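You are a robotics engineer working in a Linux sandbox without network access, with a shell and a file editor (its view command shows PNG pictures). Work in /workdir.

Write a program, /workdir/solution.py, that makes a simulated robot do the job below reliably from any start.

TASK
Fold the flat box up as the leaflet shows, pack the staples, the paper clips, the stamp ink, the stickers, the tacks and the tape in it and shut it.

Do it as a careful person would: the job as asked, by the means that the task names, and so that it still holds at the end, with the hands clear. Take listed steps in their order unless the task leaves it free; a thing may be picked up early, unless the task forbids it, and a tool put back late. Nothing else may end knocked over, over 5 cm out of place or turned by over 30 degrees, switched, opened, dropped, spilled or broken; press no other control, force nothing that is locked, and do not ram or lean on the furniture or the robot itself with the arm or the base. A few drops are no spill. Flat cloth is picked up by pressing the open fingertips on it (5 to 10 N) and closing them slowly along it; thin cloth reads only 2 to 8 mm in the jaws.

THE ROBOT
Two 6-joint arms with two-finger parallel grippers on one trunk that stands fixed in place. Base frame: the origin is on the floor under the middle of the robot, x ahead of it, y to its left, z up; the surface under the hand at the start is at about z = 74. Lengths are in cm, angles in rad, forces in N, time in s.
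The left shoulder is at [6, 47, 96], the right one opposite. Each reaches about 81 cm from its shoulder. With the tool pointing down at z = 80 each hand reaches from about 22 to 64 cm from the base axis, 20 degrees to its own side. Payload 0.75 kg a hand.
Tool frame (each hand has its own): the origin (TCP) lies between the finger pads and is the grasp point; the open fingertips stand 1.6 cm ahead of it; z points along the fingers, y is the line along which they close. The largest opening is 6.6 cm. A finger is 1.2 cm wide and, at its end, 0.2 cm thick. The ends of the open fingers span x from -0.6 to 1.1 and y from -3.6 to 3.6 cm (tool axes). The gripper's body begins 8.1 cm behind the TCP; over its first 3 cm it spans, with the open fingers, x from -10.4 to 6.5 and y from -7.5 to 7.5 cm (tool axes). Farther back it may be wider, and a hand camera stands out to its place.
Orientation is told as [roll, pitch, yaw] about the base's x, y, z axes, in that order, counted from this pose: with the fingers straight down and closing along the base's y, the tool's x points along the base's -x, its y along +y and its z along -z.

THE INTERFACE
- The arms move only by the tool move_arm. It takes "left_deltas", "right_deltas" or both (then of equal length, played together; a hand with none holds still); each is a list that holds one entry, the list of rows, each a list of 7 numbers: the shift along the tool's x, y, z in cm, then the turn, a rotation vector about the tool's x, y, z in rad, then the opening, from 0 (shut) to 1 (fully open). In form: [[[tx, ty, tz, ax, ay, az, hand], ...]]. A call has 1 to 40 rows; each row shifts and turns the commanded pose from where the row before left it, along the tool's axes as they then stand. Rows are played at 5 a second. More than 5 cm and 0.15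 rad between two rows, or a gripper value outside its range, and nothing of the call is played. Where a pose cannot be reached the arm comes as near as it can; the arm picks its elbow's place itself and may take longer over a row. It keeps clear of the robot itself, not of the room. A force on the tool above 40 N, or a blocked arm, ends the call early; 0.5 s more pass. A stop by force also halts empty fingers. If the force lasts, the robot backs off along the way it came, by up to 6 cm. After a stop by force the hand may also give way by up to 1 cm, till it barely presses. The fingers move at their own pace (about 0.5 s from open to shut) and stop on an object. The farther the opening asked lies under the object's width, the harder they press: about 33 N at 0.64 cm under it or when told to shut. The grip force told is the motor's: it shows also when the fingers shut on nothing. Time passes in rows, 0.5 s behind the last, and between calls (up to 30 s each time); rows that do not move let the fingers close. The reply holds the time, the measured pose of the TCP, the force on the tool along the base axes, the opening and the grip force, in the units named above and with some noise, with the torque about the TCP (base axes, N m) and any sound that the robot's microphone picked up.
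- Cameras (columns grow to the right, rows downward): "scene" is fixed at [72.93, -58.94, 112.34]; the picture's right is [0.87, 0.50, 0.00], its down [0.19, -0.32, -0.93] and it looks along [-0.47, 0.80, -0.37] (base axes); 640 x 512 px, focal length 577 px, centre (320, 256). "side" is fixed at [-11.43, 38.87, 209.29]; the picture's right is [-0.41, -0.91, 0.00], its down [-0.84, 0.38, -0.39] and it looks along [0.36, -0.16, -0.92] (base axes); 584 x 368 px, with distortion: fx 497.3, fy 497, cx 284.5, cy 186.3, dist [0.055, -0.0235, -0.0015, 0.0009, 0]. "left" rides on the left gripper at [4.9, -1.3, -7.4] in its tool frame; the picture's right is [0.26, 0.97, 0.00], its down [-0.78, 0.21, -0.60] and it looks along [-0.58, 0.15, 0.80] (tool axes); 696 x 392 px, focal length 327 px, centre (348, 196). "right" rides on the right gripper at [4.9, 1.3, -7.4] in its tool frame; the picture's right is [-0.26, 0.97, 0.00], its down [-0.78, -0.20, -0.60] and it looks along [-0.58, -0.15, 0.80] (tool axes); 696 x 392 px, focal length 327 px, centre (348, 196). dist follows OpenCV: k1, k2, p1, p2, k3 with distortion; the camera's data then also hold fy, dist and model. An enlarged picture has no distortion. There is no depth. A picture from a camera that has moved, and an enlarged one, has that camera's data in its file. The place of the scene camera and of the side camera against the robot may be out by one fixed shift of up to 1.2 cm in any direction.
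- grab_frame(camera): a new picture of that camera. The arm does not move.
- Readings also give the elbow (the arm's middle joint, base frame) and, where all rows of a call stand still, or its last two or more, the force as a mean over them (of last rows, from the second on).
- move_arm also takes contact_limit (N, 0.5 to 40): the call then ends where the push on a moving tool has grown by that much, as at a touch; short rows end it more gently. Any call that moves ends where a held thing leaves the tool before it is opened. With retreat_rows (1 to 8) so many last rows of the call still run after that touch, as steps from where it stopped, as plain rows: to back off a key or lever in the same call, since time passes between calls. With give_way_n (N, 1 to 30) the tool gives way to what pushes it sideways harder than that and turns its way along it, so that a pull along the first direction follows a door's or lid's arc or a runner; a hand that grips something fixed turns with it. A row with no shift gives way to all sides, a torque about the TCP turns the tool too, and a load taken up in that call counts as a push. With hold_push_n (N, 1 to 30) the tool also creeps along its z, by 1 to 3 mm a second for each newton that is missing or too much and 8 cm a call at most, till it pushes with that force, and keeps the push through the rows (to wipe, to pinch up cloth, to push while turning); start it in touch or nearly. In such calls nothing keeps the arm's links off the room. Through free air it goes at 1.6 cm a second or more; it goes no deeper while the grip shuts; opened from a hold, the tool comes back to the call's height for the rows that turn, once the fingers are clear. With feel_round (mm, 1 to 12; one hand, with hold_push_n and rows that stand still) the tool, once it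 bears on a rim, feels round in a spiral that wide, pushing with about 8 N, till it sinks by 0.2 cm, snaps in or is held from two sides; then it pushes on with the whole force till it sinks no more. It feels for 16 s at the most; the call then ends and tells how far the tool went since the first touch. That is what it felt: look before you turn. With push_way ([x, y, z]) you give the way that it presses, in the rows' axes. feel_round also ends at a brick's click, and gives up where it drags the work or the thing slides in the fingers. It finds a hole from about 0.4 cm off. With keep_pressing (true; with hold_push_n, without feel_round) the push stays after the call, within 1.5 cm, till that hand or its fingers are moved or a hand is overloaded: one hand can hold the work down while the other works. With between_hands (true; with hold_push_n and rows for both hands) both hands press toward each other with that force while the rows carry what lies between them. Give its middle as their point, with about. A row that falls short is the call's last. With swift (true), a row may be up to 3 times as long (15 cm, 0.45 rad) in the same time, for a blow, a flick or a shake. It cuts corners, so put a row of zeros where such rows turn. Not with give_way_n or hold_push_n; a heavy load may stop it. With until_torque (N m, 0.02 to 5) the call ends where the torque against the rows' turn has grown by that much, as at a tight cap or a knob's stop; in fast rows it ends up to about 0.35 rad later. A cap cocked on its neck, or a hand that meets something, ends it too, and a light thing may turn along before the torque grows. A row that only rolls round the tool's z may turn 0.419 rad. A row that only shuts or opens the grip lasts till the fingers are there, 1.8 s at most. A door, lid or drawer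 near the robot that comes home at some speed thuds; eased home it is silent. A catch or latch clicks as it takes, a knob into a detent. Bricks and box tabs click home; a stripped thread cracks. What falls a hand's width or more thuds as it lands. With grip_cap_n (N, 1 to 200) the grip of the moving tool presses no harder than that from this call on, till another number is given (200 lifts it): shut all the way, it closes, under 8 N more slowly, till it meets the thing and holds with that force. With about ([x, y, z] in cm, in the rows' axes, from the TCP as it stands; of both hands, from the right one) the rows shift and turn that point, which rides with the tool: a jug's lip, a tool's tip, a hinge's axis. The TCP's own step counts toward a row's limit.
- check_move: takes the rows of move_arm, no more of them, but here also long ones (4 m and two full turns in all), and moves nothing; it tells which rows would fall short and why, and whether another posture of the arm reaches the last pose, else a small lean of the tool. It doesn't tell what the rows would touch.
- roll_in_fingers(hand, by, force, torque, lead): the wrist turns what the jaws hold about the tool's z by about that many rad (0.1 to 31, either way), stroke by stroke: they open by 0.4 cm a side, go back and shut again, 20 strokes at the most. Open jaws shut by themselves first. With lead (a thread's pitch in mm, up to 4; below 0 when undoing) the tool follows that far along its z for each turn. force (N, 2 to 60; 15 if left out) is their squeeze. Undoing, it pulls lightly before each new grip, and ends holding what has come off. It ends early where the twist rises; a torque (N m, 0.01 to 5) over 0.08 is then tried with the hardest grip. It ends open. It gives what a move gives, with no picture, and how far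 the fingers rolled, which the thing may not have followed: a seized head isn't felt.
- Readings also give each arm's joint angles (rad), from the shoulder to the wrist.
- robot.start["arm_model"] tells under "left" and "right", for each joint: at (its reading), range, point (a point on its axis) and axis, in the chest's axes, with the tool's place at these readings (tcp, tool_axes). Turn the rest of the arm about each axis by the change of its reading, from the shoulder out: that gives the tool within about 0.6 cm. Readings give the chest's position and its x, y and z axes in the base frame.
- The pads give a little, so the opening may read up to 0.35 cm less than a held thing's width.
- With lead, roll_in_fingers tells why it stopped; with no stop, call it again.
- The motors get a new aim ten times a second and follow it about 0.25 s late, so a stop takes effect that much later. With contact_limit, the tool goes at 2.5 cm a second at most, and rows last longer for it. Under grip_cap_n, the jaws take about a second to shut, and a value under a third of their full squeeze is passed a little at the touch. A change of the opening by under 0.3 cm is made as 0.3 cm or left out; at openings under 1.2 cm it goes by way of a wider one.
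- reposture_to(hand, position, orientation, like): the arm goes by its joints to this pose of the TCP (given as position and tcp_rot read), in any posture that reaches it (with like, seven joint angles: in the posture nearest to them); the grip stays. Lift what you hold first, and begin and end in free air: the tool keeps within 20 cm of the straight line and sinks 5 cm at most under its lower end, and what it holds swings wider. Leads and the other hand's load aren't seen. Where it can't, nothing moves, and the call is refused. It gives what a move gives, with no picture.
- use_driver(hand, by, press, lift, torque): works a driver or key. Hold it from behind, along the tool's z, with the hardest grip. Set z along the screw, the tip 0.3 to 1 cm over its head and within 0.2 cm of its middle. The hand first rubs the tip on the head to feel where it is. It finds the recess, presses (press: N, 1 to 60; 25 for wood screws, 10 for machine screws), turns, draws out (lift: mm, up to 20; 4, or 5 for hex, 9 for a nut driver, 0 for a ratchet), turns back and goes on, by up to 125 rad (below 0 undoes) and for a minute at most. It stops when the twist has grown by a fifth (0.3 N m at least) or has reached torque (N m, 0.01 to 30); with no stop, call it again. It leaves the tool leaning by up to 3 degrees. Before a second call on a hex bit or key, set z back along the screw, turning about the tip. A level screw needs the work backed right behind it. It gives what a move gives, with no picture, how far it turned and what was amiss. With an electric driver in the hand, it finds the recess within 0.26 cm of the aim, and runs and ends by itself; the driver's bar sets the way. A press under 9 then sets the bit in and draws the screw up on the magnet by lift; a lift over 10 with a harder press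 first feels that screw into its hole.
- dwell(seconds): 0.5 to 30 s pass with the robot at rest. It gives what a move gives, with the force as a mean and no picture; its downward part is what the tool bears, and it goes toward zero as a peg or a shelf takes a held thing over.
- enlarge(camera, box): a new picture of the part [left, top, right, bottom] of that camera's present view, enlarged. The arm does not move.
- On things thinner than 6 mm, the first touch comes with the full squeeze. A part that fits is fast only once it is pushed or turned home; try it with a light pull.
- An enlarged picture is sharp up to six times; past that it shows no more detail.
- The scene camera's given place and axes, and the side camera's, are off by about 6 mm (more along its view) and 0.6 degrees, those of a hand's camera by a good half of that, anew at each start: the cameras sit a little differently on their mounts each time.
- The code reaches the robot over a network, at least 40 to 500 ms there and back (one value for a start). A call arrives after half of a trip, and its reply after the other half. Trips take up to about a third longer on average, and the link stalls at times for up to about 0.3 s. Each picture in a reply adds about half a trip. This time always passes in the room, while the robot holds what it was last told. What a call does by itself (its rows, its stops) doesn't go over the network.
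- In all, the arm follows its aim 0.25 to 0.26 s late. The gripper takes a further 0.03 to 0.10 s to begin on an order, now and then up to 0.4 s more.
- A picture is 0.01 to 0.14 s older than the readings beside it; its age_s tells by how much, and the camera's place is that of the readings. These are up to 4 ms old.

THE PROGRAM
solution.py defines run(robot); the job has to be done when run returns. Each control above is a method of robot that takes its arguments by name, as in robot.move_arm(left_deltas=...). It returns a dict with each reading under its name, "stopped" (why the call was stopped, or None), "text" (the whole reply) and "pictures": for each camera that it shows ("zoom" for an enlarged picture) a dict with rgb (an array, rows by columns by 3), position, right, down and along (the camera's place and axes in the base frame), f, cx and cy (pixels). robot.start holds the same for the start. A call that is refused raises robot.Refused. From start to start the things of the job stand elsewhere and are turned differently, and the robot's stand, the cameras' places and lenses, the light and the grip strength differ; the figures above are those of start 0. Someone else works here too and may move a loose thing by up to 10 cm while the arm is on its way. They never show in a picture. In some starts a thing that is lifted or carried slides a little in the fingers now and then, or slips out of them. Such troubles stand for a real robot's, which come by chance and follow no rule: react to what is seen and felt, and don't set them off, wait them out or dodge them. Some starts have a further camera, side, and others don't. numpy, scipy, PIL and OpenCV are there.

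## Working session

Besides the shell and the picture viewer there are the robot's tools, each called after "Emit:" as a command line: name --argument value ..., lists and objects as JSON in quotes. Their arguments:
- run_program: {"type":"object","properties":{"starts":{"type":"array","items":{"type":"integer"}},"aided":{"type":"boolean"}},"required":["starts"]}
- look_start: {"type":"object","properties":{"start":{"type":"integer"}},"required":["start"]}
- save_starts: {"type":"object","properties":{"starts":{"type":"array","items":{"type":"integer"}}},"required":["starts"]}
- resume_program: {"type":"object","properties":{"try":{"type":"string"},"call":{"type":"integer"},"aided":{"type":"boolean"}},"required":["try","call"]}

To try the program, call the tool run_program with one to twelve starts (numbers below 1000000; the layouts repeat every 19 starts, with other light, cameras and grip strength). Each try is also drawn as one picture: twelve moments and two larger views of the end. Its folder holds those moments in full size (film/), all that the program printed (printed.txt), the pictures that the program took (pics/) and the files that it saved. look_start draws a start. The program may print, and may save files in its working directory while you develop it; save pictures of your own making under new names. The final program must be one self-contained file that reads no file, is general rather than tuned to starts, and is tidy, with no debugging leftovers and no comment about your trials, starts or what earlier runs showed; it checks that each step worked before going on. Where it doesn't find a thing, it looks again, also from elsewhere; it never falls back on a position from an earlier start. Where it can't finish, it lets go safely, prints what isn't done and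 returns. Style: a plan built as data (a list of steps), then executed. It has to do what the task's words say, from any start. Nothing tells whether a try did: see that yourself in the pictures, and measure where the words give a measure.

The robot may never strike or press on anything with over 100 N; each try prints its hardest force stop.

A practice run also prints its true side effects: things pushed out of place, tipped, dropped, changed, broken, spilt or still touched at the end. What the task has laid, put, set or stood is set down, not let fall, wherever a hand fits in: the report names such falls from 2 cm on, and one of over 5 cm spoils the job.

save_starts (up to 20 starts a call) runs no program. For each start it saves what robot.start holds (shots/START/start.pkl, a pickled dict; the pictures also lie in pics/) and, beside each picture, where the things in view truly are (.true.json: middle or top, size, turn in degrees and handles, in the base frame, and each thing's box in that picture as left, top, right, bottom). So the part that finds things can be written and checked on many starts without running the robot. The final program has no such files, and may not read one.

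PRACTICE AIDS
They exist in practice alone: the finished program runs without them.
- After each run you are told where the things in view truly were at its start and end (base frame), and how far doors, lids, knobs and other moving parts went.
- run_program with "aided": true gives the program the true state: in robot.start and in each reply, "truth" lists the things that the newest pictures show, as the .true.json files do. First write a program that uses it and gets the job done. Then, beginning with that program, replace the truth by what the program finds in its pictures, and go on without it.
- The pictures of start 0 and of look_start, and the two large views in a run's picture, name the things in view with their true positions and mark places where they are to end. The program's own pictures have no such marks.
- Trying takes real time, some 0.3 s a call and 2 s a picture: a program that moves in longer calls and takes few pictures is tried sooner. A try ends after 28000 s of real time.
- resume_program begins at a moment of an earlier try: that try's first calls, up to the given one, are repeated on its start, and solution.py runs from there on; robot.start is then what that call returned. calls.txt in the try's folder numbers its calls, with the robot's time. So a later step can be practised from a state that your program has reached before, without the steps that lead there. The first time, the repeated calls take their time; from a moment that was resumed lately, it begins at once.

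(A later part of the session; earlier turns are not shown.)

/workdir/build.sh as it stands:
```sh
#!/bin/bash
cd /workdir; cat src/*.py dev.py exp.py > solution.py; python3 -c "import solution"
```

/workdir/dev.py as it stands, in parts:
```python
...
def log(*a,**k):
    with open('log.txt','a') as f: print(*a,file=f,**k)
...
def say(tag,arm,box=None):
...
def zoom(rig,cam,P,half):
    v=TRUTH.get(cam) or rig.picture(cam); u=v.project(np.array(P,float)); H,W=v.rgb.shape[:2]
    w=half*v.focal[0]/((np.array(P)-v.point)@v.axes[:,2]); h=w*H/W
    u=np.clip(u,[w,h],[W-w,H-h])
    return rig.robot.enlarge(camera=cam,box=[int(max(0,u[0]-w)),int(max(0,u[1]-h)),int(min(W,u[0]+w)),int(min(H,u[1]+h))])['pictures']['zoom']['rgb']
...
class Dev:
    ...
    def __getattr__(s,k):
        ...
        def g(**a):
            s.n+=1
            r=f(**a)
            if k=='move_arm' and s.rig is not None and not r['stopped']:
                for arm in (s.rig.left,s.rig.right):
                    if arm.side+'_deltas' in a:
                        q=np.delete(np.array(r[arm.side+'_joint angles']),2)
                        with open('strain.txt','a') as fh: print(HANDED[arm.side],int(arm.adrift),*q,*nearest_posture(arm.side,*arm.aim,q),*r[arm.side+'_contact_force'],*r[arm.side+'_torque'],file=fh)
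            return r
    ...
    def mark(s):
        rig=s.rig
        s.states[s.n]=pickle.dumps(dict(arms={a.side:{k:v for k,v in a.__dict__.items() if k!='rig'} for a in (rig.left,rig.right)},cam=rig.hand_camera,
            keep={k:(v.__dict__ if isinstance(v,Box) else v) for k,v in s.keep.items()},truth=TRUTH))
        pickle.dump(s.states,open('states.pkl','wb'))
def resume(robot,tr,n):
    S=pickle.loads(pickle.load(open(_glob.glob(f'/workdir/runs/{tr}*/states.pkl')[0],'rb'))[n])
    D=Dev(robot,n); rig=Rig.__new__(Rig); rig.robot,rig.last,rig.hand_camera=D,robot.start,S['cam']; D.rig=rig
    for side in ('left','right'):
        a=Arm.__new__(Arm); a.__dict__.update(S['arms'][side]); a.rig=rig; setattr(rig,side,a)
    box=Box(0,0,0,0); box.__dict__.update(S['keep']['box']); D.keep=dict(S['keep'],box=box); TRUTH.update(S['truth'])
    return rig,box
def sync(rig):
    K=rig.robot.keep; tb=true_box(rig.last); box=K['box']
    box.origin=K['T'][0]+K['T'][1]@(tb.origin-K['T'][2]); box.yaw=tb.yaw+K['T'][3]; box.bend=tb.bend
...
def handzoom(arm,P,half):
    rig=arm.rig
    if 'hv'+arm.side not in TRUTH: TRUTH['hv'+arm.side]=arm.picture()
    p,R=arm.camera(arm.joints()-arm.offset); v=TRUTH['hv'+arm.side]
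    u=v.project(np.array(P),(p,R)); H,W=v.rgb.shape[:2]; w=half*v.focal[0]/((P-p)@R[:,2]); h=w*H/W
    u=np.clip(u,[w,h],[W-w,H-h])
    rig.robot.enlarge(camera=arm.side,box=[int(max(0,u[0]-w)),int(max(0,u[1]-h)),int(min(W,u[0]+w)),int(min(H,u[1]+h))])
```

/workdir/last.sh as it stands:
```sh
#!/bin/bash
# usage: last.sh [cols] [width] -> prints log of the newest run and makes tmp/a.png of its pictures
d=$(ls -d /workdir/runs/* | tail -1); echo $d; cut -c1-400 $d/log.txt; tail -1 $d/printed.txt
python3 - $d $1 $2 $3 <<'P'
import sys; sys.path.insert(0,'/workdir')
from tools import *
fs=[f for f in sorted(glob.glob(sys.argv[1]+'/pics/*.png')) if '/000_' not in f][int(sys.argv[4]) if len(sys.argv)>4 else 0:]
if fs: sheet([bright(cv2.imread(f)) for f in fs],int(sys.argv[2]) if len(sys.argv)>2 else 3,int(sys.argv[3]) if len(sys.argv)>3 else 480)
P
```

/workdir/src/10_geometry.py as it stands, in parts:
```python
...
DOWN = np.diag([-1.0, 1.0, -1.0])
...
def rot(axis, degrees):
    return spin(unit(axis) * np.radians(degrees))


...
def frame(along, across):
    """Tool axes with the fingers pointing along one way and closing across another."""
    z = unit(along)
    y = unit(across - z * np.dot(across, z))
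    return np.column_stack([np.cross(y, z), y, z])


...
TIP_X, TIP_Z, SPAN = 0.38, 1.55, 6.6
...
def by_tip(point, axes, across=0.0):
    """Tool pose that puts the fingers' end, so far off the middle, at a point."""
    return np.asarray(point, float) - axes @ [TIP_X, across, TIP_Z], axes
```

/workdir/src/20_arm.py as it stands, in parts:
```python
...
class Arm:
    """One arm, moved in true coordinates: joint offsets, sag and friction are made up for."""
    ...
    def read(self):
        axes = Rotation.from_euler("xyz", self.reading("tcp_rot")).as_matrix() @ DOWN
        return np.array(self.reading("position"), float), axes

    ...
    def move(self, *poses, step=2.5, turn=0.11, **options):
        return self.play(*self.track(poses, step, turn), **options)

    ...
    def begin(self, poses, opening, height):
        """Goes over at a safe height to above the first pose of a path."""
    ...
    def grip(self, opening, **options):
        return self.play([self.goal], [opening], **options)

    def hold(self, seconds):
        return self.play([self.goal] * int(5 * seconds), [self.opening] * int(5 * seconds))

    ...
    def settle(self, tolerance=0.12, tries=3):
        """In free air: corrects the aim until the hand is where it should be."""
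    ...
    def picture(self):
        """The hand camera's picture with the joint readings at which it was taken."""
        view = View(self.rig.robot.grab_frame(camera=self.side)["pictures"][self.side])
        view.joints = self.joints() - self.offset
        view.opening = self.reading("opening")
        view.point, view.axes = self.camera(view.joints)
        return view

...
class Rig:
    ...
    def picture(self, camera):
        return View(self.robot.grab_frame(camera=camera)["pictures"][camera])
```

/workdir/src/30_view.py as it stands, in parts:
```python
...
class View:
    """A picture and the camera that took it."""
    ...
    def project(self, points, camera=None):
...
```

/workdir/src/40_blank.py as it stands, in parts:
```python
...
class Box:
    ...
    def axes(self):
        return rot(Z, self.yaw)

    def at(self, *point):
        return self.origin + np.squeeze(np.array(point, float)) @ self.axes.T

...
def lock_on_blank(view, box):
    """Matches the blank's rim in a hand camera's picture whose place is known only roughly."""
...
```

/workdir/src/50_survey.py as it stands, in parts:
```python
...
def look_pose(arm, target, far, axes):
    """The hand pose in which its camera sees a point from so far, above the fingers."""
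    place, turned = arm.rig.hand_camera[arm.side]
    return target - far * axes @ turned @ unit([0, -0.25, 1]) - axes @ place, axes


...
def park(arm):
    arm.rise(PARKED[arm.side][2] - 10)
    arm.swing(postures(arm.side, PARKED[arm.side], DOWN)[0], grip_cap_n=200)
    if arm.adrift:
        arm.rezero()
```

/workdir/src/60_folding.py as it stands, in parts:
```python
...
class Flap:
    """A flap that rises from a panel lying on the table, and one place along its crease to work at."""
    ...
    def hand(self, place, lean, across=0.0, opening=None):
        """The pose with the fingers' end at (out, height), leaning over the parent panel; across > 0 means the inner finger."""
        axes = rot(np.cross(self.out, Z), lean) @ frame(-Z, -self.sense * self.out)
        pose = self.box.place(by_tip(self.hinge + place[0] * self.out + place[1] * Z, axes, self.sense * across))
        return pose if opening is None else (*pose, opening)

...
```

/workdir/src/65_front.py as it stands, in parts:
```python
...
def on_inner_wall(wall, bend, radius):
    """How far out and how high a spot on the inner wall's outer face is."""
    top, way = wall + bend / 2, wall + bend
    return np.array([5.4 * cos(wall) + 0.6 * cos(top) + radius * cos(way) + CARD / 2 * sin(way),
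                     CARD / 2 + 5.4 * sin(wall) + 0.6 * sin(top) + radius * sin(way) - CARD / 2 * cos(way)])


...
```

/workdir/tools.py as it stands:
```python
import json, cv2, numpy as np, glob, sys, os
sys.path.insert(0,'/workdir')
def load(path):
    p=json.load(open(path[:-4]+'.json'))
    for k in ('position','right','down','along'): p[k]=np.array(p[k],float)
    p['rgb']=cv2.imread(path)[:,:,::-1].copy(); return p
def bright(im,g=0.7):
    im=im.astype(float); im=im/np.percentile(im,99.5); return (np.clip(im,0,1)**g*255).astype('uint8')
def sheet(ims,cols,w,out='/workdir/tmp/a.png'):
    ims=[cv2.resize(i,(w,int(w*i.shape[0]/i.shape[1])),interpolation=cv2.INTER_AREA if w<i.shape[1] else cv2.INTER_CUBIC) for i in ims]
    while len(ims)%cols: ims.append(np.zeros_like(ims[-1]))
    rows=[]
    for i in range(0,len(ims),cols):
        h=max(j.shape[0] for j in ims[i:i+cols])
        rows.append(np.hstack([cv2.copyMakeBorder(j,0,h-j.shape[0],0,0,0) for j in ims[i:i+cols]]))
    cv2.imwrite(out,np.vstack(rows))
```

Emit:
resume_program --try "066_start11" --call 217 --aided true

```text
start 11: the program ran to its end; ended at 483 s after 12 calls; force stops 0; side effects: flat box front is still touched; flat box inner is still touched; flat box does not stay where it was left; picture: runs/067_start11/film.png
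truly, at the start (base frame, cm): flat box middle [42.7, 23.6, 74.1], turned -3.0 degrees; staples middle [33.3, -20.1, 75.3], turned -22.0 degrees; flat box inside top [42.7, 23.8, 74.3], turned -3.0 degrees; paper clips middle [41.3, -23.9, 75.4], turned -29.0 degrees; stamp ink middle [36.6, -13.1, 75.7], turned -23.0 degrees; stickers middle [44.6, -16.8, 75.3], turned -27.0 degrees; tacks middle [39.9, -6.0, 75.4], turned -20.0 degrees; tape middle [47.9, -9.7, 75.3], turned -28.0 degrees; grey goods tray middle [40.6, -14.9, 74.6], turned -25.0 degrees; flat box left front ear middle [29.3, 13.0, 74.1], turned to -0.0 degrees (shut 90.0, open 0.0); flat box inner wall middle [41.8, 6.4, 74.1], turned to -0.0 degrees (shut 90.0, open 0.0); flat box wall top middle [41.9, 9.3, 74.1], turned to -0.0 degrees (shut 90.0, open 0.0); flat box front wall middle [42.1, 12.3, 74.1], turned to -0.0 degrees (shut 90.0, open 0.0); flat box left side middle [29.9, 24.3, 74.1], turned to 0.0 degrees (shut 90.0, open 0.0); flat box right front ear middle [54.9, 11.7, 74.1], turned to -0.0 degrees (shut 90.0, open 0.0); flat box left back ear middle [30.5, 35.5, 74.1], turned to 0.0 degrees (shut 90.0, open 0.0)
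truly, at the end (base frame, cm): flat box middle [37.2, 24.5, 79.0], turned 3.0 degrees; staples middle [33.3, -20.1, 75.3], turned -22.0 degrees; flat box inside top [37.2, 24.6, 79.2], turned 3.0 degrees; paper clips middle [41.3, -23.9, 75.4], turned -29.0 degrees; stamp ink middle [36.6, -13.1, 75.7], turned -23.0 degrees; stickers middle [44.6, -16.8, 75.3], turned -27.0 degrees; tacks middle [39.9, -6.0, 75.4], turned -20.0 degrees; tape middle [47.9, -9.7, 75.3], turned -28.0 degrees; flat box right front ear middle [44.8, 16.5, 76.5], turned to 89.6 degrees (shut 90.0, open 0.0); flat box wall top middle [37.7, 14.6, 78.8], turned to 70.4 degrees (shut 90.0, open 0.0); flat box left front ear middle [30.4, 15.8, 76.5], turned to 89.6 degrees (shut 90.0, open 0.0); flat box inner wall middle [37.6, 16.3, 76.9], turned to 109.7 degrees (shut 90.0, open 0.0); flat box front wall middle [37.6, 15.9, 76.3], turned to 90.0 degrees (shut 90.0, open 0.0); flat box right side middle [47.4, 23.5, 81.2], turned to 89.7 degrees (shut 90.0, open 0.0); flat box left side middle [27.1, 22.5, 81.2], turned to 89.8 degrees (shut 90.0, open 0.0); flat box right back ear middle [44.1, 30.5, 86.1], turned to 84.5 degrees (shut 90.0, open 0.0)
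truly, parts that move: flat box left front ear turns from 90 (shut) to 0 (open) degrees: -0 at the start, -0 to 90.7 on the way, 89.6 at the end; flat box inner wall turns from 90 (shut) to 0 (open) degrees: -0 at the start, -0 to 109.7 on the way, 109.7 at the end; flat box wall top turns from 90 (shut) to 0 (open) degrees: -0 at the start, -0 to 96.3 on the way, 70.4 at the end; flat box front wall turns from 90 (shut) to 0 (open) degrees: -0 at the start, -0 to 90.5 on the way, 90 at the end; flat box left side turns from 90 (shut) to 0 (open) degrees: 0 at the start, 0 to 90 on the way, 89.8 at the end; flat box right front ear turns from 90 (shut) to 0 (open) degrees: -0 at the start, -0 to 89.6 on the way, 89.6 at the end; flat box left back ear turns from 90 (shut) to 0 (open) degrees: 0 at the start, 0 to 85.7 on the way, 85.5 at the end; flat box back wall turns from 90 (shut) to 0 (open) degrees: 0.1 at the start, 0 to 0.1 on the way, 0 at the end
```

```bash
cd /workdir && ./last.sh 2 640
```

```text
/workdir/runs/067_start11
#218 more t=464 r tip=[-5.55 -7.76  2.96] miss=[0.4 0.  0.4] F=[0 0 8] o=3.74/4 box=37.7,24.8,-3,0 LFE=89 FW=88 WT=86 IW=55 LBE=86 RBE=85 LS=89
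1 (np.float64(1.4568416060540463), 1) [-1.    0.05  0.  ]
-1 (np.float64(4.589631345540159), -1) [ 1.   -0.05  0.  ]
#220 above t=474 l tip=[ 7.46 -6.44  7.97] miss=[-0.   0.2 -0. ] F=[-2  3 -1] o=6.51/0 box=37.5,24.1,-2,0 IW=50 WT=93 RFE=90 RS=89
#223 down t=477 l tip=[ 7.65 -8.74  4.6 ] miss=[-0.  -2.3  2.4] F=[-3 -6 21] o=6.59/2 box=37.5,23.0,-3,28 IW=53 WT=94 LS=90
#224 closing t=478 l tip=[ 7.81 -8.44  3.49] miss=[ 0.2 -0.8  1.5] F=[-7  2 17] o=3.11/5 box=36.5,24.1,5,36 IW=64 FW=89 WT=96
#226 right off t=480 r tip=[ -6.2  -12.45   7.87] miss=[-0.2 -0.1 -0.3] F=[ 2  4 -2] o=5.51/0 box=36.5,24.1,5,36 
#227 closing t=482 l tip=[ 8.04 -8.87  3.66] miss=[ 0.5 -0.5  1.6] F=[-6  3 17] o=1.92/25 box=36.9,24.4,4,34 WT=70 IW=105
#228 == shut t=483 l tip=[ 8.12 -8.98  3.66] miss=[ 0.5 -0.6  1.7] F=[-6  4 18] o=1.70/33 box=37.1,24.5,3,35 IW=110 FW=90
```

```bash
cd /workdir && python3 - <<'P'
s=open('dev.py').read()
s=s.replace("""            r=f(**a)
""","""            r=f(**a)
            for l in r.get('text','').split('\\n'):
                if any(w in l.lower() for w in ('sound','heard','click','thud','microphone')): log(f'   ## {s.n}:',l[:200])
""")
open('dev.py','w').write(s)
P
cat > exp.py <<'P'
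def run(robot):
    rig,box=resume(robot,'067',218); L,R=rig.left,rig.right; sync(rig)
    wall = Flap(box, (-6, -8.65), (0, -1), 5.4); wall.sense=-1; lean=40
    place=on_inner_wall(87,142,2.8); k=1
    def pose(v,z,gap): return (*box.place(by_tip((7,v,z),frame(-Z,k*Y))),gap)
    L.begin([pose(-7.6,8,6.6),pose(-8.3,2,6.6)],SPAN,box.origin[2]+9); say('above',L,box);  say('right',R,box)
    L.move(pose(-7.7,6.5,6.6),pose(-7.7,2.2,6.6)); say('down',L,box); zoom(rig,'scene',box.at(0,-9,4),16)
    L.move(pose(-8.1,2.0,3.0),step=0.5); say('closing',L,box); L.picture()
    R.push=Arm.push
    R.move(wall.hand(place+[0.3,0.6],-lean,2.5,5.5),wall.hand(place+[4,6],-lean,2.5,5.5)); say('right off',R,box)
    L.move(pose(-8.35,2.0,1.4),step=0.4); say('closing',L,box)
    L.grip(0); say('== shut',L,box); L.picture()
P
./build.sh
```

```text
(no output)
```

Emit:
resume_program --try "067_start11" --call 218 --aided true

```text
start 11: the program ran to its end; ended at 479 s after 11 calls; force stops 0; side effects: flat box front is still touched; flat box inner is still touched; picture: runs/068_start11/film.png
truly, at the start (base frame, cm): flat box middle [42.7, 23.6, 74.1], turned -3.0 degrees; staples middle [33.3, -20.1, 75.3], turned -22.0 degrees; flat box inside top [42.7, 23.8, 74.3], turned -3.0 degrees; paper clips middle [41.3, -23.9, 75.4], turned -29.0 degrees; stamp ink middle [36.6, -13.1, 75.7], turned -23.0 degrees; stickers middle [44.6, -16.8, 75.3], turned -27.0 degrees; tacks middle [39.9, -6.0, 75.4], turned -20.0 degrees; tape middle [47.9, -9.7, 75.3], turned -28.0 degrees; grey goods tray middle [40.6, -14.9, 74.6], turned -25.0 degrees; flat box left front ear middle [29.3, 13.0, 74.1], turned to -0.0 degrees (shut 90.0, open 0.0); flat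 box inner wall middle [41.8, 6.4, 74.1], turned to -0.0 degrees (shut 90.0, open 0.0); flat box wall top middle [41.9, 9.3, 74.1], turned to -0.0 degrees (shut 90.0, open 0.0); flat box front wall middle [42.1, 12.3, 74.1], turned to -0.0 degrees (shut 90.0, open 0.0); flat box left side middle [29.9, 24.3, 74.1], turned to 0.0 degrees (shut 90.0, open 0.0); flat box right front ear middle [54.9, 11.7, 74.1], turned to -0.0 degrees (shut 90.0, open 0.0); flat box left back ear middle [30.5, 35.5, 74.1], turned to 0.0 degrees (shut 90.0, open 0.0)
truly, at the end (base frame, cm): flat box middle [37.7, 24.6, 74.2], turned -1.0 degrees; staples middle [33.3, -20.1, 75.3], turned -22.0 degrees; flat box inside top [37.7, 24.7, 74.4], turned -1.0 degrees; paper clips middle [41.3, -23.9, 75.4], turned -29.0 degrees; stamp ink middle [36.6, -13.1, 75.7], turned -23.0 degrees; stickers middle [44.6, -16.8, 75.3], turned -27.0 degrees; tacks middle [39.9, -6.0, 75.4], turned -20.0 degrees; tape middle [47.9, -9.7, 75.3], turned -28.0 degrees; flat box inner wall middle [37.5, 16.6, 77.2], turned to 109.1 degrees (shut 90.0, open 0.0); flat box front wall middle [37.5, 15.9, 76.9], turned to 89.9 degrees (shut 90.0, open 0.0); flat box wall top middle [37.5, 16.3, 79.7], turned to 71.0 degrees (shut 90.0, open 0.0); flat box left front ear middle [30.3, 16.4, 76.9], turned to 89.6 degrees (shut 90.0, open 0.0); flat box right side middle [47.9, 24.3, 76.9], turned to 89.7 degrees (shut 90.0, open 0.0); flat box left side middle [27.5, 24.8, 76.8], turned to 89.8 degrees (shut 90.0, open 0.0); flat box right back ear middle [45.2, 33.0, 76.9], turned to 84.2 degrees (shut 90.0, open 0.0); flat box back wall middle [38.0, 35.9, 74.2], turned to 0.2 degrees (shut 90.0, open 0.0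)
truly, parts that move: flat box left front ear turns from 90 (shut) to 0 (open) degrees: -0 at the start, -0 to 89.7 on the way, 89.6 at the end; flat box inner wall turns from 90 (shut) to 0 (open) degrees: -0 at the start, -0 to 109.3 on the way, 109.1 at the end; flat box wall top turns from 90 (shut) to 0 (open) degrees: -0 at the start, -0 to 96.4 on the way, 71 at the end; flat box front wall turns from 90 (shut) to 0 (open) degrees: -0 at the start, -0 to 90 on the way, 89.9 at the end; flat box left side turns from 90 (shut) to 0 (open) degrees: 0 at the start, 0 to 90 on the way, 89.8 at the end; flat box right front ear turns from 90 (shut) to 0 (open) degrees: -0 at the start, -0 to -0 on the way, -0 at the end; flat box left back ear turns from 90 (shut) to 0 (open) degrees: 0 at the start, 0 to 85.7 on the way, 85.5 at the end; flat box back wall turns from 90 (shut) to 0 (open) degrees: 0.1 at the start, -0 to 0.6 on the way, 0.2 at the end
```

```bash
cd /workdir && ./last.sh 2 640
```

```text
/workdir/runs/068_start11
#220 above t=469 l tip=[ 7.02 -7.49  7.88] miss=[ 0.   0.1 -0.1] F=[-2  2  0] o=6.51/0 box=37.6,24.4,-2,0 FW=88 WT=90 IW=52 LS=89 RS=89 RBE=85 LBE=86
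#220 right t=469 r tip=[-5.8  -7.83  2.61] miss=[ 0.2 -0.   0. ] F=[0 0 5] o=3.70/3 box=37.6,24.4,-2,0 
#221 down t=471 l tip=[ 7.03 -7.48  2.05] miss=[ 0.   0.2 -0.2] F=[ 0  2 -1] o=6.51/0 box=37.6,24.4,-2,0 WT=92 IW=50
#224 closing t=473 l tip=[ 6.92 -8.    1.8 ] miss=[-0.1  0.1 -0.2] F=[-2  1  1] o=2.92/3 box=37.4,24.1,-2,0 LFE=90 IW=56 WT=96
#226 right off t=475 r tip=[ -6.25 -12.48   7.88] miss=[-0.2 -0.1 -0.3] F=[ 1  4 -1] o=5.48/0 box=37.5,24.1,-2,0 
#227 closing t=477 l tip=[ 7.08 -8.32  2.05] miss=[0.1 0.  0.1] F=[-1  0  3] o=1.78/26 box=37.6,24.3,-1,1 IW=85 WT=82
#228 == shut t=478 l tip=[ 7.18 -8.44  2.08] miss=[ 0.2 -0.1  0.1] F=[0 0 1] o=0.85/31 box=37.7,24.6,-1,0 IW=109 FW=90 WT=71
```

```bash
cd /workdir && cat > exp.py <<'P'
def run(robot):
    rig,box=resume(robot,'068',228); L,R=rig.left,rig.right; sync(rig); k=1
    def pose(v,z,gap): return (*box.place(by_tip((7,v,z),frame(-Z,k*Y))),gap)
    L.hold(3); say('held',L,box); log(rig.last['text'])
    L.move(pose(-8.35,2.0,4)); say('open',L,box); L.hold(2); say('open',L,box)
    L.move(pose(-8.35,9.0,4)); say('== up',L,box)
    L.move(box.place(by_tip((2,-3,9),rot(X,-25)@frame(-Z,X)))); L.picture(); handzoom(L,box.at(5.6,-8,0.3),4)
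P
./build.sh
```

```text
(no output)
```

Emit:
resume_program --try "068_start11" --call 228 --aided true

```text
start 11: the program ran to its end; ended at 493 s after 8 calls; force stops 0; side effects: none; picture: runs/069_start11/film.png
truly, at the start (base frame, cm): flat box middle [42.7, 23.6, 74.1], turned -3.0 degrees; staples middle [33.3, -20.1, 75.3], turned -22.0 degrees; flat box inside top [42.7, 23.8, 74.3], turned -3.0 degrees; paper clips middle [41.3, -23.9, 75.4], turned -29.0 degrees; stamp ink middle [36.6, -13.1, 75.7], turned -23.0 degrees; stickers middle [44.6, -16.8, 75.3], turned -27.0 degrees; tacks middle [39.9, -6.0, 75.4], turned -20.0 degrees; tape middle [47.9, -9.7, 75.3], turned -28.0 degrees; grey goods tray middle [40.6, -14.9, 74.6], turned -25.0 degrees; flat box left front ear middle [29.3, 13.0, 74.1], turned to -0.0 degrees (shut 90.0, open 0.0); flat box inner wall middle [41.8, 6.4, 74.1], turned to -0.0 degrees (shut 90.0, open 0.0); flat box wall top middle [41.9, 9.3, 74.1], turned to -0.0 degrees (shut 90.0, open 0.0); flat box front wall middle [42.1, 12.3, 74.1], turned to -0.0 degrees (shut 90.0, open 0.0); flat box left side middle [29.9, 24.3, 74.1], turned to 0.0 degrees (shut 90.0, open 0.0); flat box right front ear middle [54.9, 11.7, 74.1], turned to -0.0 degrees (shut 90.0, open 0.0); flat box left back ear middle [30.5, 35.5, 74.1], turned to 0.0 degrees (shut 90.0, open 0.0)
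truly, at the end (base frame, cm): flat box middle [37.7, 24.6, 74.1], turned -2.0 degrees; staples middle [33.3, -20.1, 75.3], turned -22.0 degrees; flat box inside top [37.7, 24.7, 74.3], turned -2.0 degrees; paper clips middle [41.3, -23.9, 75.4], turned -29.0 degrees; stamp ink middle [36.6, -13.1, 75.7], turned -23.0 degrees; stickers middle [44.6, -16.8, 75.3], turned -27.0 degrees; tacks middle [39.9, -6.0, 75.4], turned -20.0 degrees; tape middle [47.9, -9.7, 75.3], turned -28.0 degrees; flat box wall top middle [37.4, 16.2, 79.6], turned to 69.7 degrees (shut 90.0, open 0.0); flat box inner wall middle [37.5, 16.6, 77.1], turned to 108.7 degrees (shut 90.0, open 0.0); flat box front wall middle [37.4, 15.9, 76.8], turned to 89.8 degrees (shut 90.0, open 0.0); flat box right front ear middle [44.7, 16.0, 76.8], turned to 89.6 degrees (shut 90.0, open 0.0); flat box right side middle [47.8, 24.3, 76.8], turned to 89.6 degrees (shut 90.0, open 0.0); flat box right back ear middle [45.2, 33.0, 76.8], turned to 84.2 degrees (shut 90.0, open 0.0); flat box left side middle [27.5, 24.8, 76.8], turned to 89.8 degrees (shut 90.0, open 0.0); flat box left back ear middle [30.7, 33.3, 76.8], turned to 85.3 degrees (shut 90.0, open 0.0)
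truly, parts that move: flat box left front ear turns from 90 (shut) to 0 (open) degrees: -0 at the start, -0 to -0 on the way, -0 at the end; flat box inner wall turns from 90 (shut) to 0 (open) degrees: -0 at the start, -0 to 109.3 on the way, 108.7 at the end; flat box wall top turns from 90 (shut) to 0 (open) degrees: -0 at the start, -0 to 96.4 on the way, 69.7 at the end; flat box front wall turns from 90 (shut) to 0 (open) degrees: -0 at the start, -0 to 90 on the way, 89.8 at the end; flat box left side turns from 90 (shut) to 0 (open) degrees: 0 at the start, 0 to 90 on the way, 89.8 at the end; flat box right front ear turns from 90 (shut) to 0 (open) degrees: -0 at the start, -0 to 89.6 on the way, 89.6 at the end; flat box left back ear turns from 90 (shut) to 0 (open) degrees: 0 at the start, 0 to 85.7 on the way, 85.3 at the end; flat box back wall turns from 90 (shut) to 0 (open) degrees: 0.1 at the start, -0 to 0.6 on the way, 0 at the end
```

```bash
cd /workdir && ./last.sh 2 640
```

```text
/workdir/runs/069_start11
#229 held t=482 l tip=[ 7.03 -8.42  2.08] miss=[ 0.2 -0.1  0.1] F=[ 1 -1  1] o=0.81/31 box=37.7,24.6,-2,0 IW=109 FW=90 WT=71 RS=90 LS=90 RBE=84 LBE=85
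t: 482.0
left_position: [44.86, 15.72, 77.42]
left_tcp_rot: [0.042, -0.047, -0.127]
left_contact_force: [0.8, -1.0, 0.6]
left_mean force: [0.12, -0.07, 0.38]
left_torque: [0.01, 0.07, 0.01]
left_opening: 0.81
left_grip_force: 31.0
left_joint angles: [0.702, 0.742, 0.0, 1.421, -0.073, 0.965, 0.616]
left_elbow: [24.81, 31.1, 114.09]
right_position: [29.27, 10.98, 82.03]
right_tcp_rot: [-0.648, -0.033, 3.11]
right_contact_force: [2.0, 3.6, -0.7]
right_mean force: [1.48, 3.27, -1.25]
right_torque: [-0.02, 0.04, 0.02]
right_opening: 5.48
right_grip_force: 0.2
right_joint angles: [1.1, 0.791, 0.0, 1.302, -2.56, -0.534, 0.714]
right_elbow: [17.6, -24.3, 112.9]
left joints allow a turn about the tool's z of: [3.665, -2.443]
chest position: [0.01, -0.01, 96.0]
chest axes: [[1.0, 0.0, 0.0], [0.0, 1.0, 0.0], [0.0, 0.0, 1.0]]
#230 open t=483 l tip=[ 7.03 -8.45  1.98] miss=[ 0.  -0.1 -0. ] F=[-1  1  0] o=4.03/0 box=37.7,24.6,-2,0 WT=70
#231 open t=486 l tip=[ 7.1  -8.48  1.98] miss=[ 0.1 -0.1 -0. ] F=[0 0 1] o=4.03/0 box=37.7,24.6,-2,0 
#232 == up t=487 l tip=[ 6.99 -8.41  8.92] miss=[-0.  -0.1 -0.1] F=[ 0 -1  0] o=4.03/0 box=37.7,24.6,-2,0 
```

View /workdir/tmp/a.png

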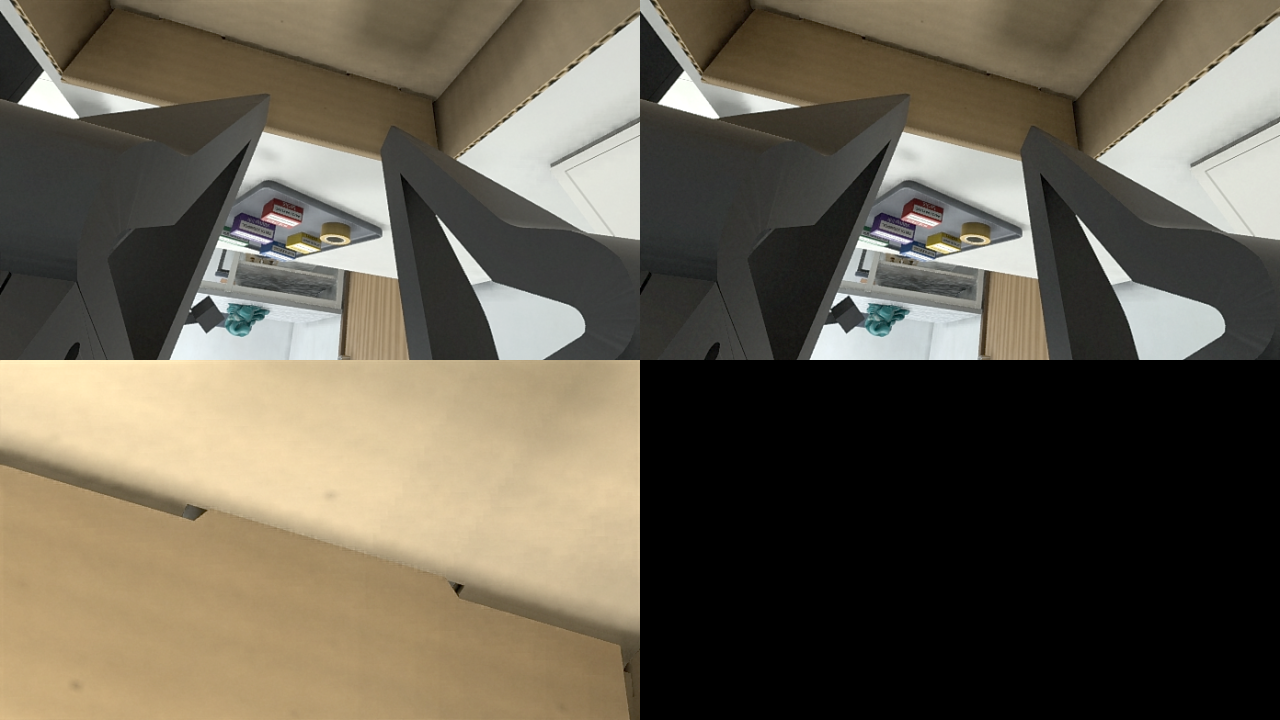

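```bash
cd /workdir && cat > exp.py <<'P'
def run(robot):
    rig,box=resume(robot,'069',232); L,R=rig.left,rig.right; sync(rig)
    park(R)
    def pose(z): return box.place(by_tip((0,-8.2,z),frame(-Z,-X)))
    L.begin([pose(5.8)],SPAN,box.origin[2]+9); L.move(pose(6.4)); L.settle(); say('above',L,box)
    for f in (4,8,12,17,22):
        L.push=((-Z+0.15*box.axes[:,1])*f,0.0); L.move(pose(5.7),step=0.3); say(f'press {f}',L,box)
    L.push=Arm.push; L.move(pose(9)); say('== up',L,box)
    L.move(box.place(by_tip((2,-3,9),rot(X,-25)@frame(-Z,X)))); handzoom(L,box.at(5.6,-8,0.3),4); say('== look',L,box)
P
./build.sh
```

```text
(no output)
```

Emit:
resume_program --try "069_start11" --call 232 --aided true

```text
start 11: the program crashed; ended at 516 s after 14 calls; force stops 0; side effects: none; picture: runs/070_start11/film.png
truly, at the start (base frame, cm): flat box middle [42.7, 23.6, 74.1], turned -3.0 degrees; staples middle [33.3, -20.1, 75.3], turned -22.0 degrees; flat box inside top [42.7, 23.8, 74.3], turned -3.0 degrees; paper clips middle [41.3, -23.9, 75.4], turned -29.0 degrees; stamp ink middle [36.6, -13.1, 75.7], turned -23.0 degrees; stickers middle [44.6, -16.8, 75.3], turned -27.0 degrees; tacks middle [39.9, -6.0, 75.4], turned -20.0 degrees; tape middle [47.9, -9.7, 75.3], turned -28.0 degrees; grey goods tray middle [40.6, -14.9, 74.6], turned -25.0 degrees; flat box left front ear middle [29.3, 13.0, 74.1], turned to -0.0 degrees (shut 90.0, open 0.0); flat box inner wall middle [41.8, 6.4, 74.1], turned to -0.0 degrees (shut 90.0, open 0.0); flat box wall top middle [41.9, 9.3, 74.1], turned to -0.0 degrees (shut 90.0, open 0.0); flat box front wall middle [42.1, 12.3, 74.1], turned to -0.0 degrees (shut 90.0, open 0.0);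 flat box left side middle [29.9, 24.3, 74.1], turned to 0.0 degrees (shut 90.0, open 0.0); flat box right front ear middle [54.9, 11.7, 74.1], turned to -0.0 degrees (shut 90.0, open 0.0); flat box left back ear middle [30.5, 35.5, 74.1], turned to 0.0 degrees (shut 90.0, open 0.0)
truly, at the end (base frame, cm): flat box middle [37.5, 24.8, 74.2], turned -2.0 degrees; staples middle [33.3, -20.1, 75.3], turned -22.0 degrees; flat box inside top [37.5, 25.0, 74.3], turned -2.0 degrees; paper clips middle [41.3, -23.9, 75.4], turned -29.0 degrees; stamp ink middle [36.6, -13.1, 75.7], turned -23.0 degrees; stickers middle [44.6, -16.8, 75.3], turned -27.0 degrees; tacks middle [39.9, -6.0, 75.4], turned -20.0 degrees; tape middle [47.9, -9.7, 75.3], turned -28.0 degrees; flat box wall top middle [37.2, 16.5, 79.6], turned to 69.8 degrees (shut 90.0, open 0.0); flat box inner wall middle [37.2, 16.9, 77.1], turned to 108.3 degrees (shut 90.0, open 0.0); flat box front wall middle [37.2, 16.2, 76.8], turned to 89.8 degrees (shut 90.0, open 0.0); flat box right front ear middle [44.5, 16.3, 76.9], turned to 89.6 degrees (shut 90.0, open 0.0); flat box right side middle [47.7, 24.5, 76.8], turned to 88.5 degrees (shut 90.0, open 0.0); flat box right back ear middle [45.1, 33.2, 76.9], turned to 84.2 degrees (shut 90.0, open 0.0); flat box left side middle [27.3, 25.2, 76.8], turned to 89.7 degrees (shut 90.0, open 0.0); flat box left back ear middle [30.5, 33.6, 76.8], turned to 85.2 degrees (shut 90.0, open 0.0)
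truly, parts that move: flat box left front ear turns from 90 (shut) to 0 (open) degrees: -0 at the start, -0 to -0 on the way, -0 at the end; flat box inner wall turns from 90 (shut) to 0 (open) degrees: -0 at the start, -0 to 109.3 on the way, 108.3 at the end; flat box wall top turns from 90 (shut) to 0 (open) degrees: -0 at the start, -0 to 71.1 on the way, 69.8 at the end; flat box front wall turns from 90 (shut) to 0 (open) degrees: -0 at the start, -0 to 90 on the way, 89.8 at the end; flat box left side turns from 90 (shut) to 0 (open) degrees: 0 at the start, 0 to 89.8 on the way, 89.7 at the end; flat box right front ear turns from 90 (shut) to 0 (open) degrees: -0 at the start, -0 to 89.6 on the way, 89.6 at the end; flat box left back ear turns from 90 (shut) to 0 (open) degrees: 0 at the start, 0 to 85.3 on the way, 85.2 at the end; flat box right side turns from 90 (shut) to 0 (open) degrees: 89.7 at the start, 88.5 to 89.7 on the way, 88.5 at the end
Traceback (most recent call last):
  File "solution.py", line 897, in run
    L.move(box.place(by_tip((2,-3,9),rot(X,-25)@frame(-Z,X)))); handzoom(L,box.at(5.6,-8,0.3),4); say('== look',L,box)
                                                                                                  ~~~^^^^^^^^^^^^^^^^^
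  File "solution.py", line 790, in say
    if isinstance(D,Dev): D.mark(); n=f'#{D.n} '
                          ~~~~~~^^
  File "solution.py", line 831, in mark
    s.states[s.n]=pickle.dumps(dict(arms={a.side:{k:v for k,v in a.__dict__.items() if k!='rig'} for a in (rig.left,rig.right)},cam=rig.hand_camera,
                  ~~~~~~~~~~~~^^^^^^^^^^^^^^^^^^^^^^^^^^^^^^^^^^^^^^^^^^^^^^^^^^^^^^^^^^^^^^^^^^^^^^^^^^^^^^^^^^^^^^^^^^^^^^^^^^^^^^^^^^^^^^^^^^^^^^
_pickle.PicklingError: Can't pickle <class '<run_path>.View'>: import of module '<run_path>' failed
```

```bash
cd /workdir && ./last.sh 2 500
```

```text
/workdir/runs/070_start11
#237 above t=501 l tip=[ 0.04 -8.15  6.41] miss=[0. 0. 0.] F=[-2  2  1] o=6.59/0 box=37.7,24.6,-2,0 WT=70 IW=109 FW=90 RS=90 LS=90 LBE=85 RBE=84
#238 press 4 t=503 l tip=[ 0.04 -8.15  5.88] miss=[0.  0.  0.2] F=[-3  2 15] o=6.55/0 box=37.7,24.6,-2,0 
#239 press 8 t=504 l tip=[ 0.07 -8.14  5.92] miss=[0.1 0.1 0.2] F=[-1 -1 18] o=6.55/0 box=37.7,24.6,-2,0 
#240 press 12 t=505 l tip=[ 0.1  -8.11  5.92] miss=[0.1 0.1 0.2] F=[ 0 -1 21] o=6.55/0 box=37.7,24.6,-2,0 
#241 press 17 t=506 l tip=[ 0.1  -8.11  5.94] miss=[0.1 0.1 0.2] F=[ 2 -2 26] o=6.55/0 box=37.7,24.6,-2,0 
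#242 press 22 t=507 l tip=[ 0.1  -8.11  5.94] miss=[0.1 0.1 0.2] F=[ 2 -5 28] o=6.55/0 box=37.7,24.6,-2,0 
#243 == up t=508 l tip=[ 0.2  -8.26  9.07] miss=[ 0.2 -0.1  0.1] F=[ 0  0 -1] o=6.59/0 box=37.5,24.8,-2,0 RS=88
_pickle.PicklingError: Can't pickle <class '<run_path>.View'>: import of module '<run_path>' failed
```

```bash
cd /workdir && sed -i "s/truth=TRUTH))/truth={k:v for k,v in TRUTH.items() if isinstance(v,dict)}))/" dev.py && ls runs/070*/pics && cat runs/068*/calls.txt | tail -5 && grep -rih "sound\|click" runs/0*/printed.txt runs/0*/calls.txt runs/0*/log.txt | sort | uniq -c | head; cat tools.py | head -60
```

```text
301_left.json
301_left.png
302_zoom.json
302_zoom.png
225 473.3 s grab_frame
226 475.1 s move_arm
227 476.7 s move_arm
228 478.2 s move_arm
229 478.5 s grab_frame
import json, cv2, numpy as np, glob, sys, os
sys.path.insert(0,'/workdir')
def load(path):
    p=json.load(open(path[:-4]+'.json'))
    for k in ('position','right','down','along'): p[k]=np.array(p[k],float)
    p['rgb']=cv2.imread(path)[:,:,::-1].copy(); return p
def bright(im,g=0.7):
    im=im.astype(float); im=im/np.percentile(im,99.5); return (np.clip(im,0,1)**g*255).astype('uint8')
def sheet(ims,cols,w,out='/workdir/tmp/a.png'):
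    ims=[cv2.resize(i,(w,int(w*i.shape[0]/i.shape[1])),interpolation=cv2.INTER_AREA if w<i.shape[1] else cv2.INTER_CUBIC) for i in ims]
    while len(ims)%cols: ims.append(np.zeros_like(ims[-1]))
    rows=[]
    for i in range(0,len(ims),cols):
        h=max(j.shape[0] for j in ims[i:i+cols])
        rows.append(np.hstack([cv2.copyMakeBorder(j,0,h-j.shape[0],0,0,0) for j in ims[i:i+cols]]))
    cv2.imwrite(out,np.vstack(rows))
```

```bash
cd /workdir && cat > exp.py <<'P'
def run(robot):
    rig,box=resume(robot,'043',29); L,R=rig.left,rig.right; sync(rig)
    P=box.at(7.5,-8.3,0.3)
    pose=look_pose(L,P,15,rot(Y,25)@DOWN)
    L.begin([pose],SPAN,box.origin[2]+10); L.move(pose); v=L.picture()
    m=lock_on_blank(v,box)
    z=rig.robot.enlarge(camera='left',box=[int(x) for x in np.r_[v.project(P)-[139,78],v.project(P)+[139,78]]])['pictures']['zoom']
    w=View(z); w.point,w.axes=v.point,v.axes@(View(rig.robot.grab_frame(camera='left')['pictures']['left']).axes.T@w.axes)
    us,vs=np.meshgrid(np.arange(2,13,0.01),np.arange(-6,-10.5,-0.01))
    px=w.project(box.at(np.stack([us,vs,0*us+0.3],-1).reshape(-1,3))).reshape(*us.shape,2).astype(np.float32)
    im=cv2.remap(w.rgb,px[...,0],px[...,1],cv2.INTER_LINEAR)[...,::-1].copy()
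    for k in range(0,1100,100): im[::4,k]=(255,0,0)
    for k in range(0,450,50): im[k,::8]=(255,0,0)
    cv2.imwrite('slot.png',im)
P
./build.sh
```

```text
(no output)
```

Emit:
resume_program --try "043_start11" --call 29 --aided true

```text
start 11: the program crashed; ended at 59 s after 0 calls; force stops 0; side effects: none; picture: runs/071_start11/film.png
truly, at the start (base frame, cm): flat box middle [42.7, 23.6, 74.1], turned -3.0 degrees; staples middle [33.3, -20.1, 75.3], turned -22.0 degrees; flat box inside top [42.7, 23.8, 74.3], turned -3.0 degrees; paper clips middle [41.3, -23.9, 75.4], turned -29.0 degrees; stamp ink middle [36.6, -13.1, 75.7], turned -23.0 degrees; stickers middle [44.6, -16.8, 75.3], turned -27.0 degrees; tacks middle [39.9, -6.0, 75.4], turned -20.0 degrees; tape middle [47.9, -9.7, 75.3], turned -28.0 degrees; grey goods tray middle [40.6, -14.9, 74.6], turned -25.0 degrees; flat box left front ear middle [29.3, 13.0, 74.1], turned to -0.0 degrees (shut 90.0, open 0.0); flat box inner wall middle [41.8, 6.4, 74.1], turned to -0.0 degrees (shut 90.0, open 0.0); flat box wall top middle [41.9, 9.3, 74.1], turned to -0.0 degrees (shut 90.0, open 0.0); flat box front wall middle [42.1, 12.3, 74.1], turned to -0.0 degrees (shut 90.0, open 0.0); flat box left side middle [29.9, 24.3, 74.1], turned to 0.0 degrees (shut 90.0, open 0.0); flat box right front ear middle [54.9, 11.7, 74.1], turned to -0.0 degrees (shut 90.0, open 0.0); flat box left back ear middle [30.5, 35.5, 74.1], turned to 0.0 degrees (shut 90.0, open 0.0)
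truly, at the end (base frame, cm): flat box middle [42.7, 23.6, 74.1], turned -3.0 degrees; staples middle [33.3, -20.1, 75.3], turned -22.0 degrees; flat box inside top [42.7, 23.8, 74.3], turned -3.0 degrees; paper clips middle [41.3, -23.9, 75.4], turned -29.0 degrees; stamp ink middle [36.6, -13.1, 75.7], turned -23.0 degrees; stickers middle [44.6, -16.8, 75.3], turned -27.0 degrees; tacks middle [39.9, -6.0, 75.4], turned -20.0 degrees; tape middle [47.9, -9.7, 75.3], turned -28.0 degrees; flat box left back ear middle [30.5, 35.5, 74.1], turned to 0.0 degrees (shut 90.0, open 0.0); flat box left lid wing middle [32.2, 46.7, 74.1], turned to 0.0 degrees (shut 90.0, open 0.0); flat box back wall middle [43.3, 34.9, 74.1], turned to -0.0 degrees (shut 90.0, open 0.0); flat box left side middle [29.9, 24.3, 74.1], turned to 0.0 degrees (shut 90.0, open 0.0); flat box lid middle [43.9, 45.7, 74.1], turned to 0.0 degrees (shut 90.0, open 0.0); flat box lid flap middle [44.5, 56.0, 74.1], turned to 0.0 degrees (shut 90.0, open 0.0); grey goods tray middle [40.6, -14.9, 74.6], turned -25.0 degrees; flat box right back ear middle [56.1, 34.1, 74.1], turned to 0.0 degrees (shut 90.0, open 0.0)
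truly, parts that move: flat box left front ear turns from 90 (shut) to 0 (open) degrees: -0 at the start, -0 to -0 on the way, -0 at the end; flat box inner wall turns from 90 (shut) to 0 (open) degrees: -0 at the start, -0 to -0 on the way, -0 at the end; flat box wall top turns from 90 (shut) to 0 (open) degrees: -0 at the start, -0 to -0 on the way, -0 at the end; flat box front wall turns from 90 (shut) to 0 (open) degrees: -0 at the start, -0 to -0 on the way, -0 at the end; flat box left side turns from 90 (shut) to 0 (open) degrees: 0 at the start, 0 to 0 on the way, 0 at the end; flat box right front ear turns from 90 (shut) to 0 (open) degrees: -0 at the start, -0 to -0 on the way, -0 at the end; flat box left back ear turns from 90 (shut) to 0 (open) degrees: 0 at the start, 0 to 0 on the way, 0 at the end; flat box back wall turns from 90 (shut) to 0 (open) degrees: -0 at the start, -0 to -0 on the way, -0 at the end
Traceback (most recent call last):
  File "solution.py", line 893, in run
    L.begin([pose],SPAN,box.origin[2]+10); L.move(pose); v=L.picture()
    ~~~~~~~^^^^^^^^^^^^^^^^^^^^^^^^^^^^^^
  File "solution.py", line 255, in begin
    raise Trouble(f"the {self.side} hand cannot work at {np.round(poses[0][0])}")
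<run_path>.Trouble: the left hand cannot work at [52. 15. 81.]
```

```bash
cd /workdir && python3 -c "
from tools import *
sheet([cv2.imread(glob.glob('runs/071*/slot.png')[0]),bright(cv2.imread(glob.glob('runs/070*/pics/302_zoom.png')[0]))],1,1100)"
```

```text
Traceback (most recent call last):
  File "<string>", line 3, in <module>
    sheet([cv2.imread(glob.glob('runs/071*/slot.png')[0]),bright(cv2.imread(glob.glob('runs/070*/pics/302_zoom.png')[0]))],1,1100)
                      ~~~~~~~~~~~~~~~~~~~~~~~~~~~~~~~^^^
IndexError: list index out of range
```

View /workdir/tmp/a.png

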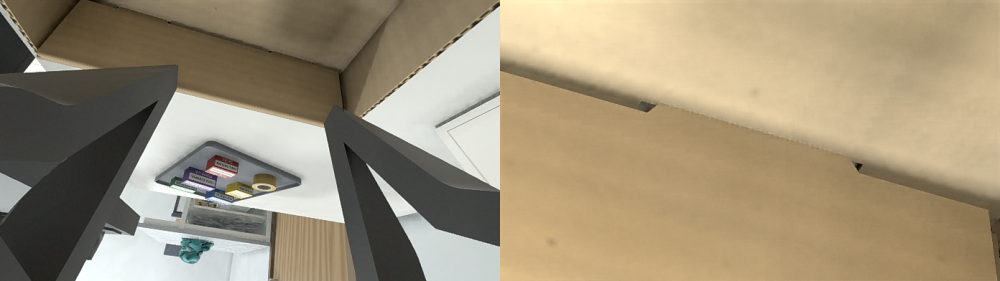

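```bash
cd /workdir && sed -i 's/P=box.at(7.5,-8.3,0.3)/P=box.at(-7.5,-8.3,0.3)/; s/rot(Y,25)@DOWN/DOWN/; s/np.arange(2,13,0.01)/np.arange(-13,-2,0.01)/; s/look_pose(L,P,15,/look_pose(L,P,17,/' exp.py && ./build.sh
```

```text
(no output)
```

Emit:
resume_program --try "043_start11" --call 29 --aided true

```text
start 11: the program ran to its end; ended at 64 s after 5 calls; force stops 0; side effects: none; picture: runs/072_start11/film.png
truly, at the start (base frame, cm): flat box middle [42.7, 23.6, 74.1], turned -3.0 degrees; staples middle [33.3, -20.1, 75.3], turned -22.0 degrees; flat box inside top [42.7, 23.8, 74.3], turned -3.0 degrees; paper clips middle [41.3, -23.9, 75.4], turned -29.0 degrees; stamp ink middle [36.6, -13.1, 75.7], turned -23.0 degrees; stickers middle [44.6, -16.8, 75.3], turned -27.0 degrees; tacks middle [39.9, -6.0, 75.4], turned -20.0 degrees; tape middle [47.9, -9.7, 75.3], turned -28.0 degrees; grey goods tray middle [40.6, -14.9, 74.6], turned -25.0 degrees; flat box left front ear middle [29.3, 13.0, 74.1], turned to -0.0 degrees (shut 90.0, open 0.0); flat box inner wall middle [41.8, 6.4, 74.1], turned to -0.0 degrees (shut 90.0, open 0.0); flat box wall top middle [41.9, 9.3, 74.1], turned to -0.0 degrees (shut 90.0, open 0.0); flat box front wall middle [42.1, 12.3, 74.1], turned to -0.0 degrees (shut 90.0, open 0.0); flat box left side middle [29.9, 24.3, 74.1], turned to 0.0 degrees (shut 90.0, open 0.0); flat box right front ear middle [54.9, 11.7, 74.1], turned to -0.0 degrees (shut 90.0, open 0.0); flat box left back ear middle [30.5, 35.5, 74.1], turned to 0.0 degrees (shut 90.0, open 0.0)
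truly, at the end (base frame, cm): flat box middle [42.7, 23.6, 74.1], turned -3.0 degrees; staples middle [33.3, -20.1, 75.3], turned -22.0 degrees; flat box inside top [42.7, 23.8, 74.3], turned -3.0 degrees; paper clips middle [41.3, -23.9, 75.4], turned -29.0 degrees; stamp ink middle [36.6, -13.1, 75.7], turned -23.0 degrees; stickers middle [44.6, -16.8, 75.3], turned -27.0 degrees; tacks middle [39.9, -6.0, 75.4], turned -20.0 degrees; tape middle [47.9, -9.7, 75.3], turned -28.0 degrees; flat box left front ear middle [29.3, 13.0, 74.1], turned to -0.0 degrees (shut 90.0, open 0.0); flat box front wall middle [42.1, 12.3, 74.1], turned to -0.0 degrees (shut 90.0, open 0.0); flat box left side middle [29.9, 24.3, 74.1], turned to 0.0 degrees (shut 90.0, open 0.0); flat box wall top middle [41.9, 9.3, 74.1], turned to -0.0 degrees (shut 90.0, open 0.0); flat box inner wall middle [41.8, 6.4, 74.1], turned to -0.0 degrees (shut 90.0, open 0.0); flat box left back ear middle [30.5, 35.5, 74.1], turned to 0.0 degrees (shut 90.0, open 0.0); flat box back wall middle [43.3, 34.9, 74.1], turned to -0.0 degrees (shut 90.0, open 0.0); flat box right front ear middle [54.9, 11.7, 74.1], turned to -0.0 degrees (shut 90.0, open 0.0)
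truly, parts that move: flat box left front ear turns from 90 (shut) to 0 (open) degrees: -0 at the start, -0 to -0 on the way, -0 at the end; flat box inner wall turns from 90 (shut) to 0 (open) degrees: -0 at the start, -0 to -0 on the way, -0 at the end; flat box wall top turns from 90 (shut) to 0 (open) degrees: -0 at the start, -0 to -0 on the way, -0 at the end; flat box front wall turns from 90 (shut) to 0 (open) degrees: -0 at the start, -0 to -0 on the way, -0 at the end; flat box left side turns from 90 (shut) to 0 (open) degrees: 0 at the start, 0 to 0 on the way, 0 at the end; flat box right front ear turns from 90 (shut) to 0 (open) degrees: -0 at the start, -0 to -0 on the way, -0 at the end; flat box left back ear turns from 90 (shut) to 0 (open) degrees: 0 at the start, 0 to 0 on the way, 0 at the end; flat box left lid wing turns from 90 (shut) to 0 (open) degrees: 0 at the start, 0 to 0 on the way, 0 at the end
```

```bash
cd /workdir && python3 -c "
from tools import *
sheet([bright(cv2.imread(glob.glob('runs/072*/slot.png')[0]))],1,1100)"
```

```text
(no output)
```

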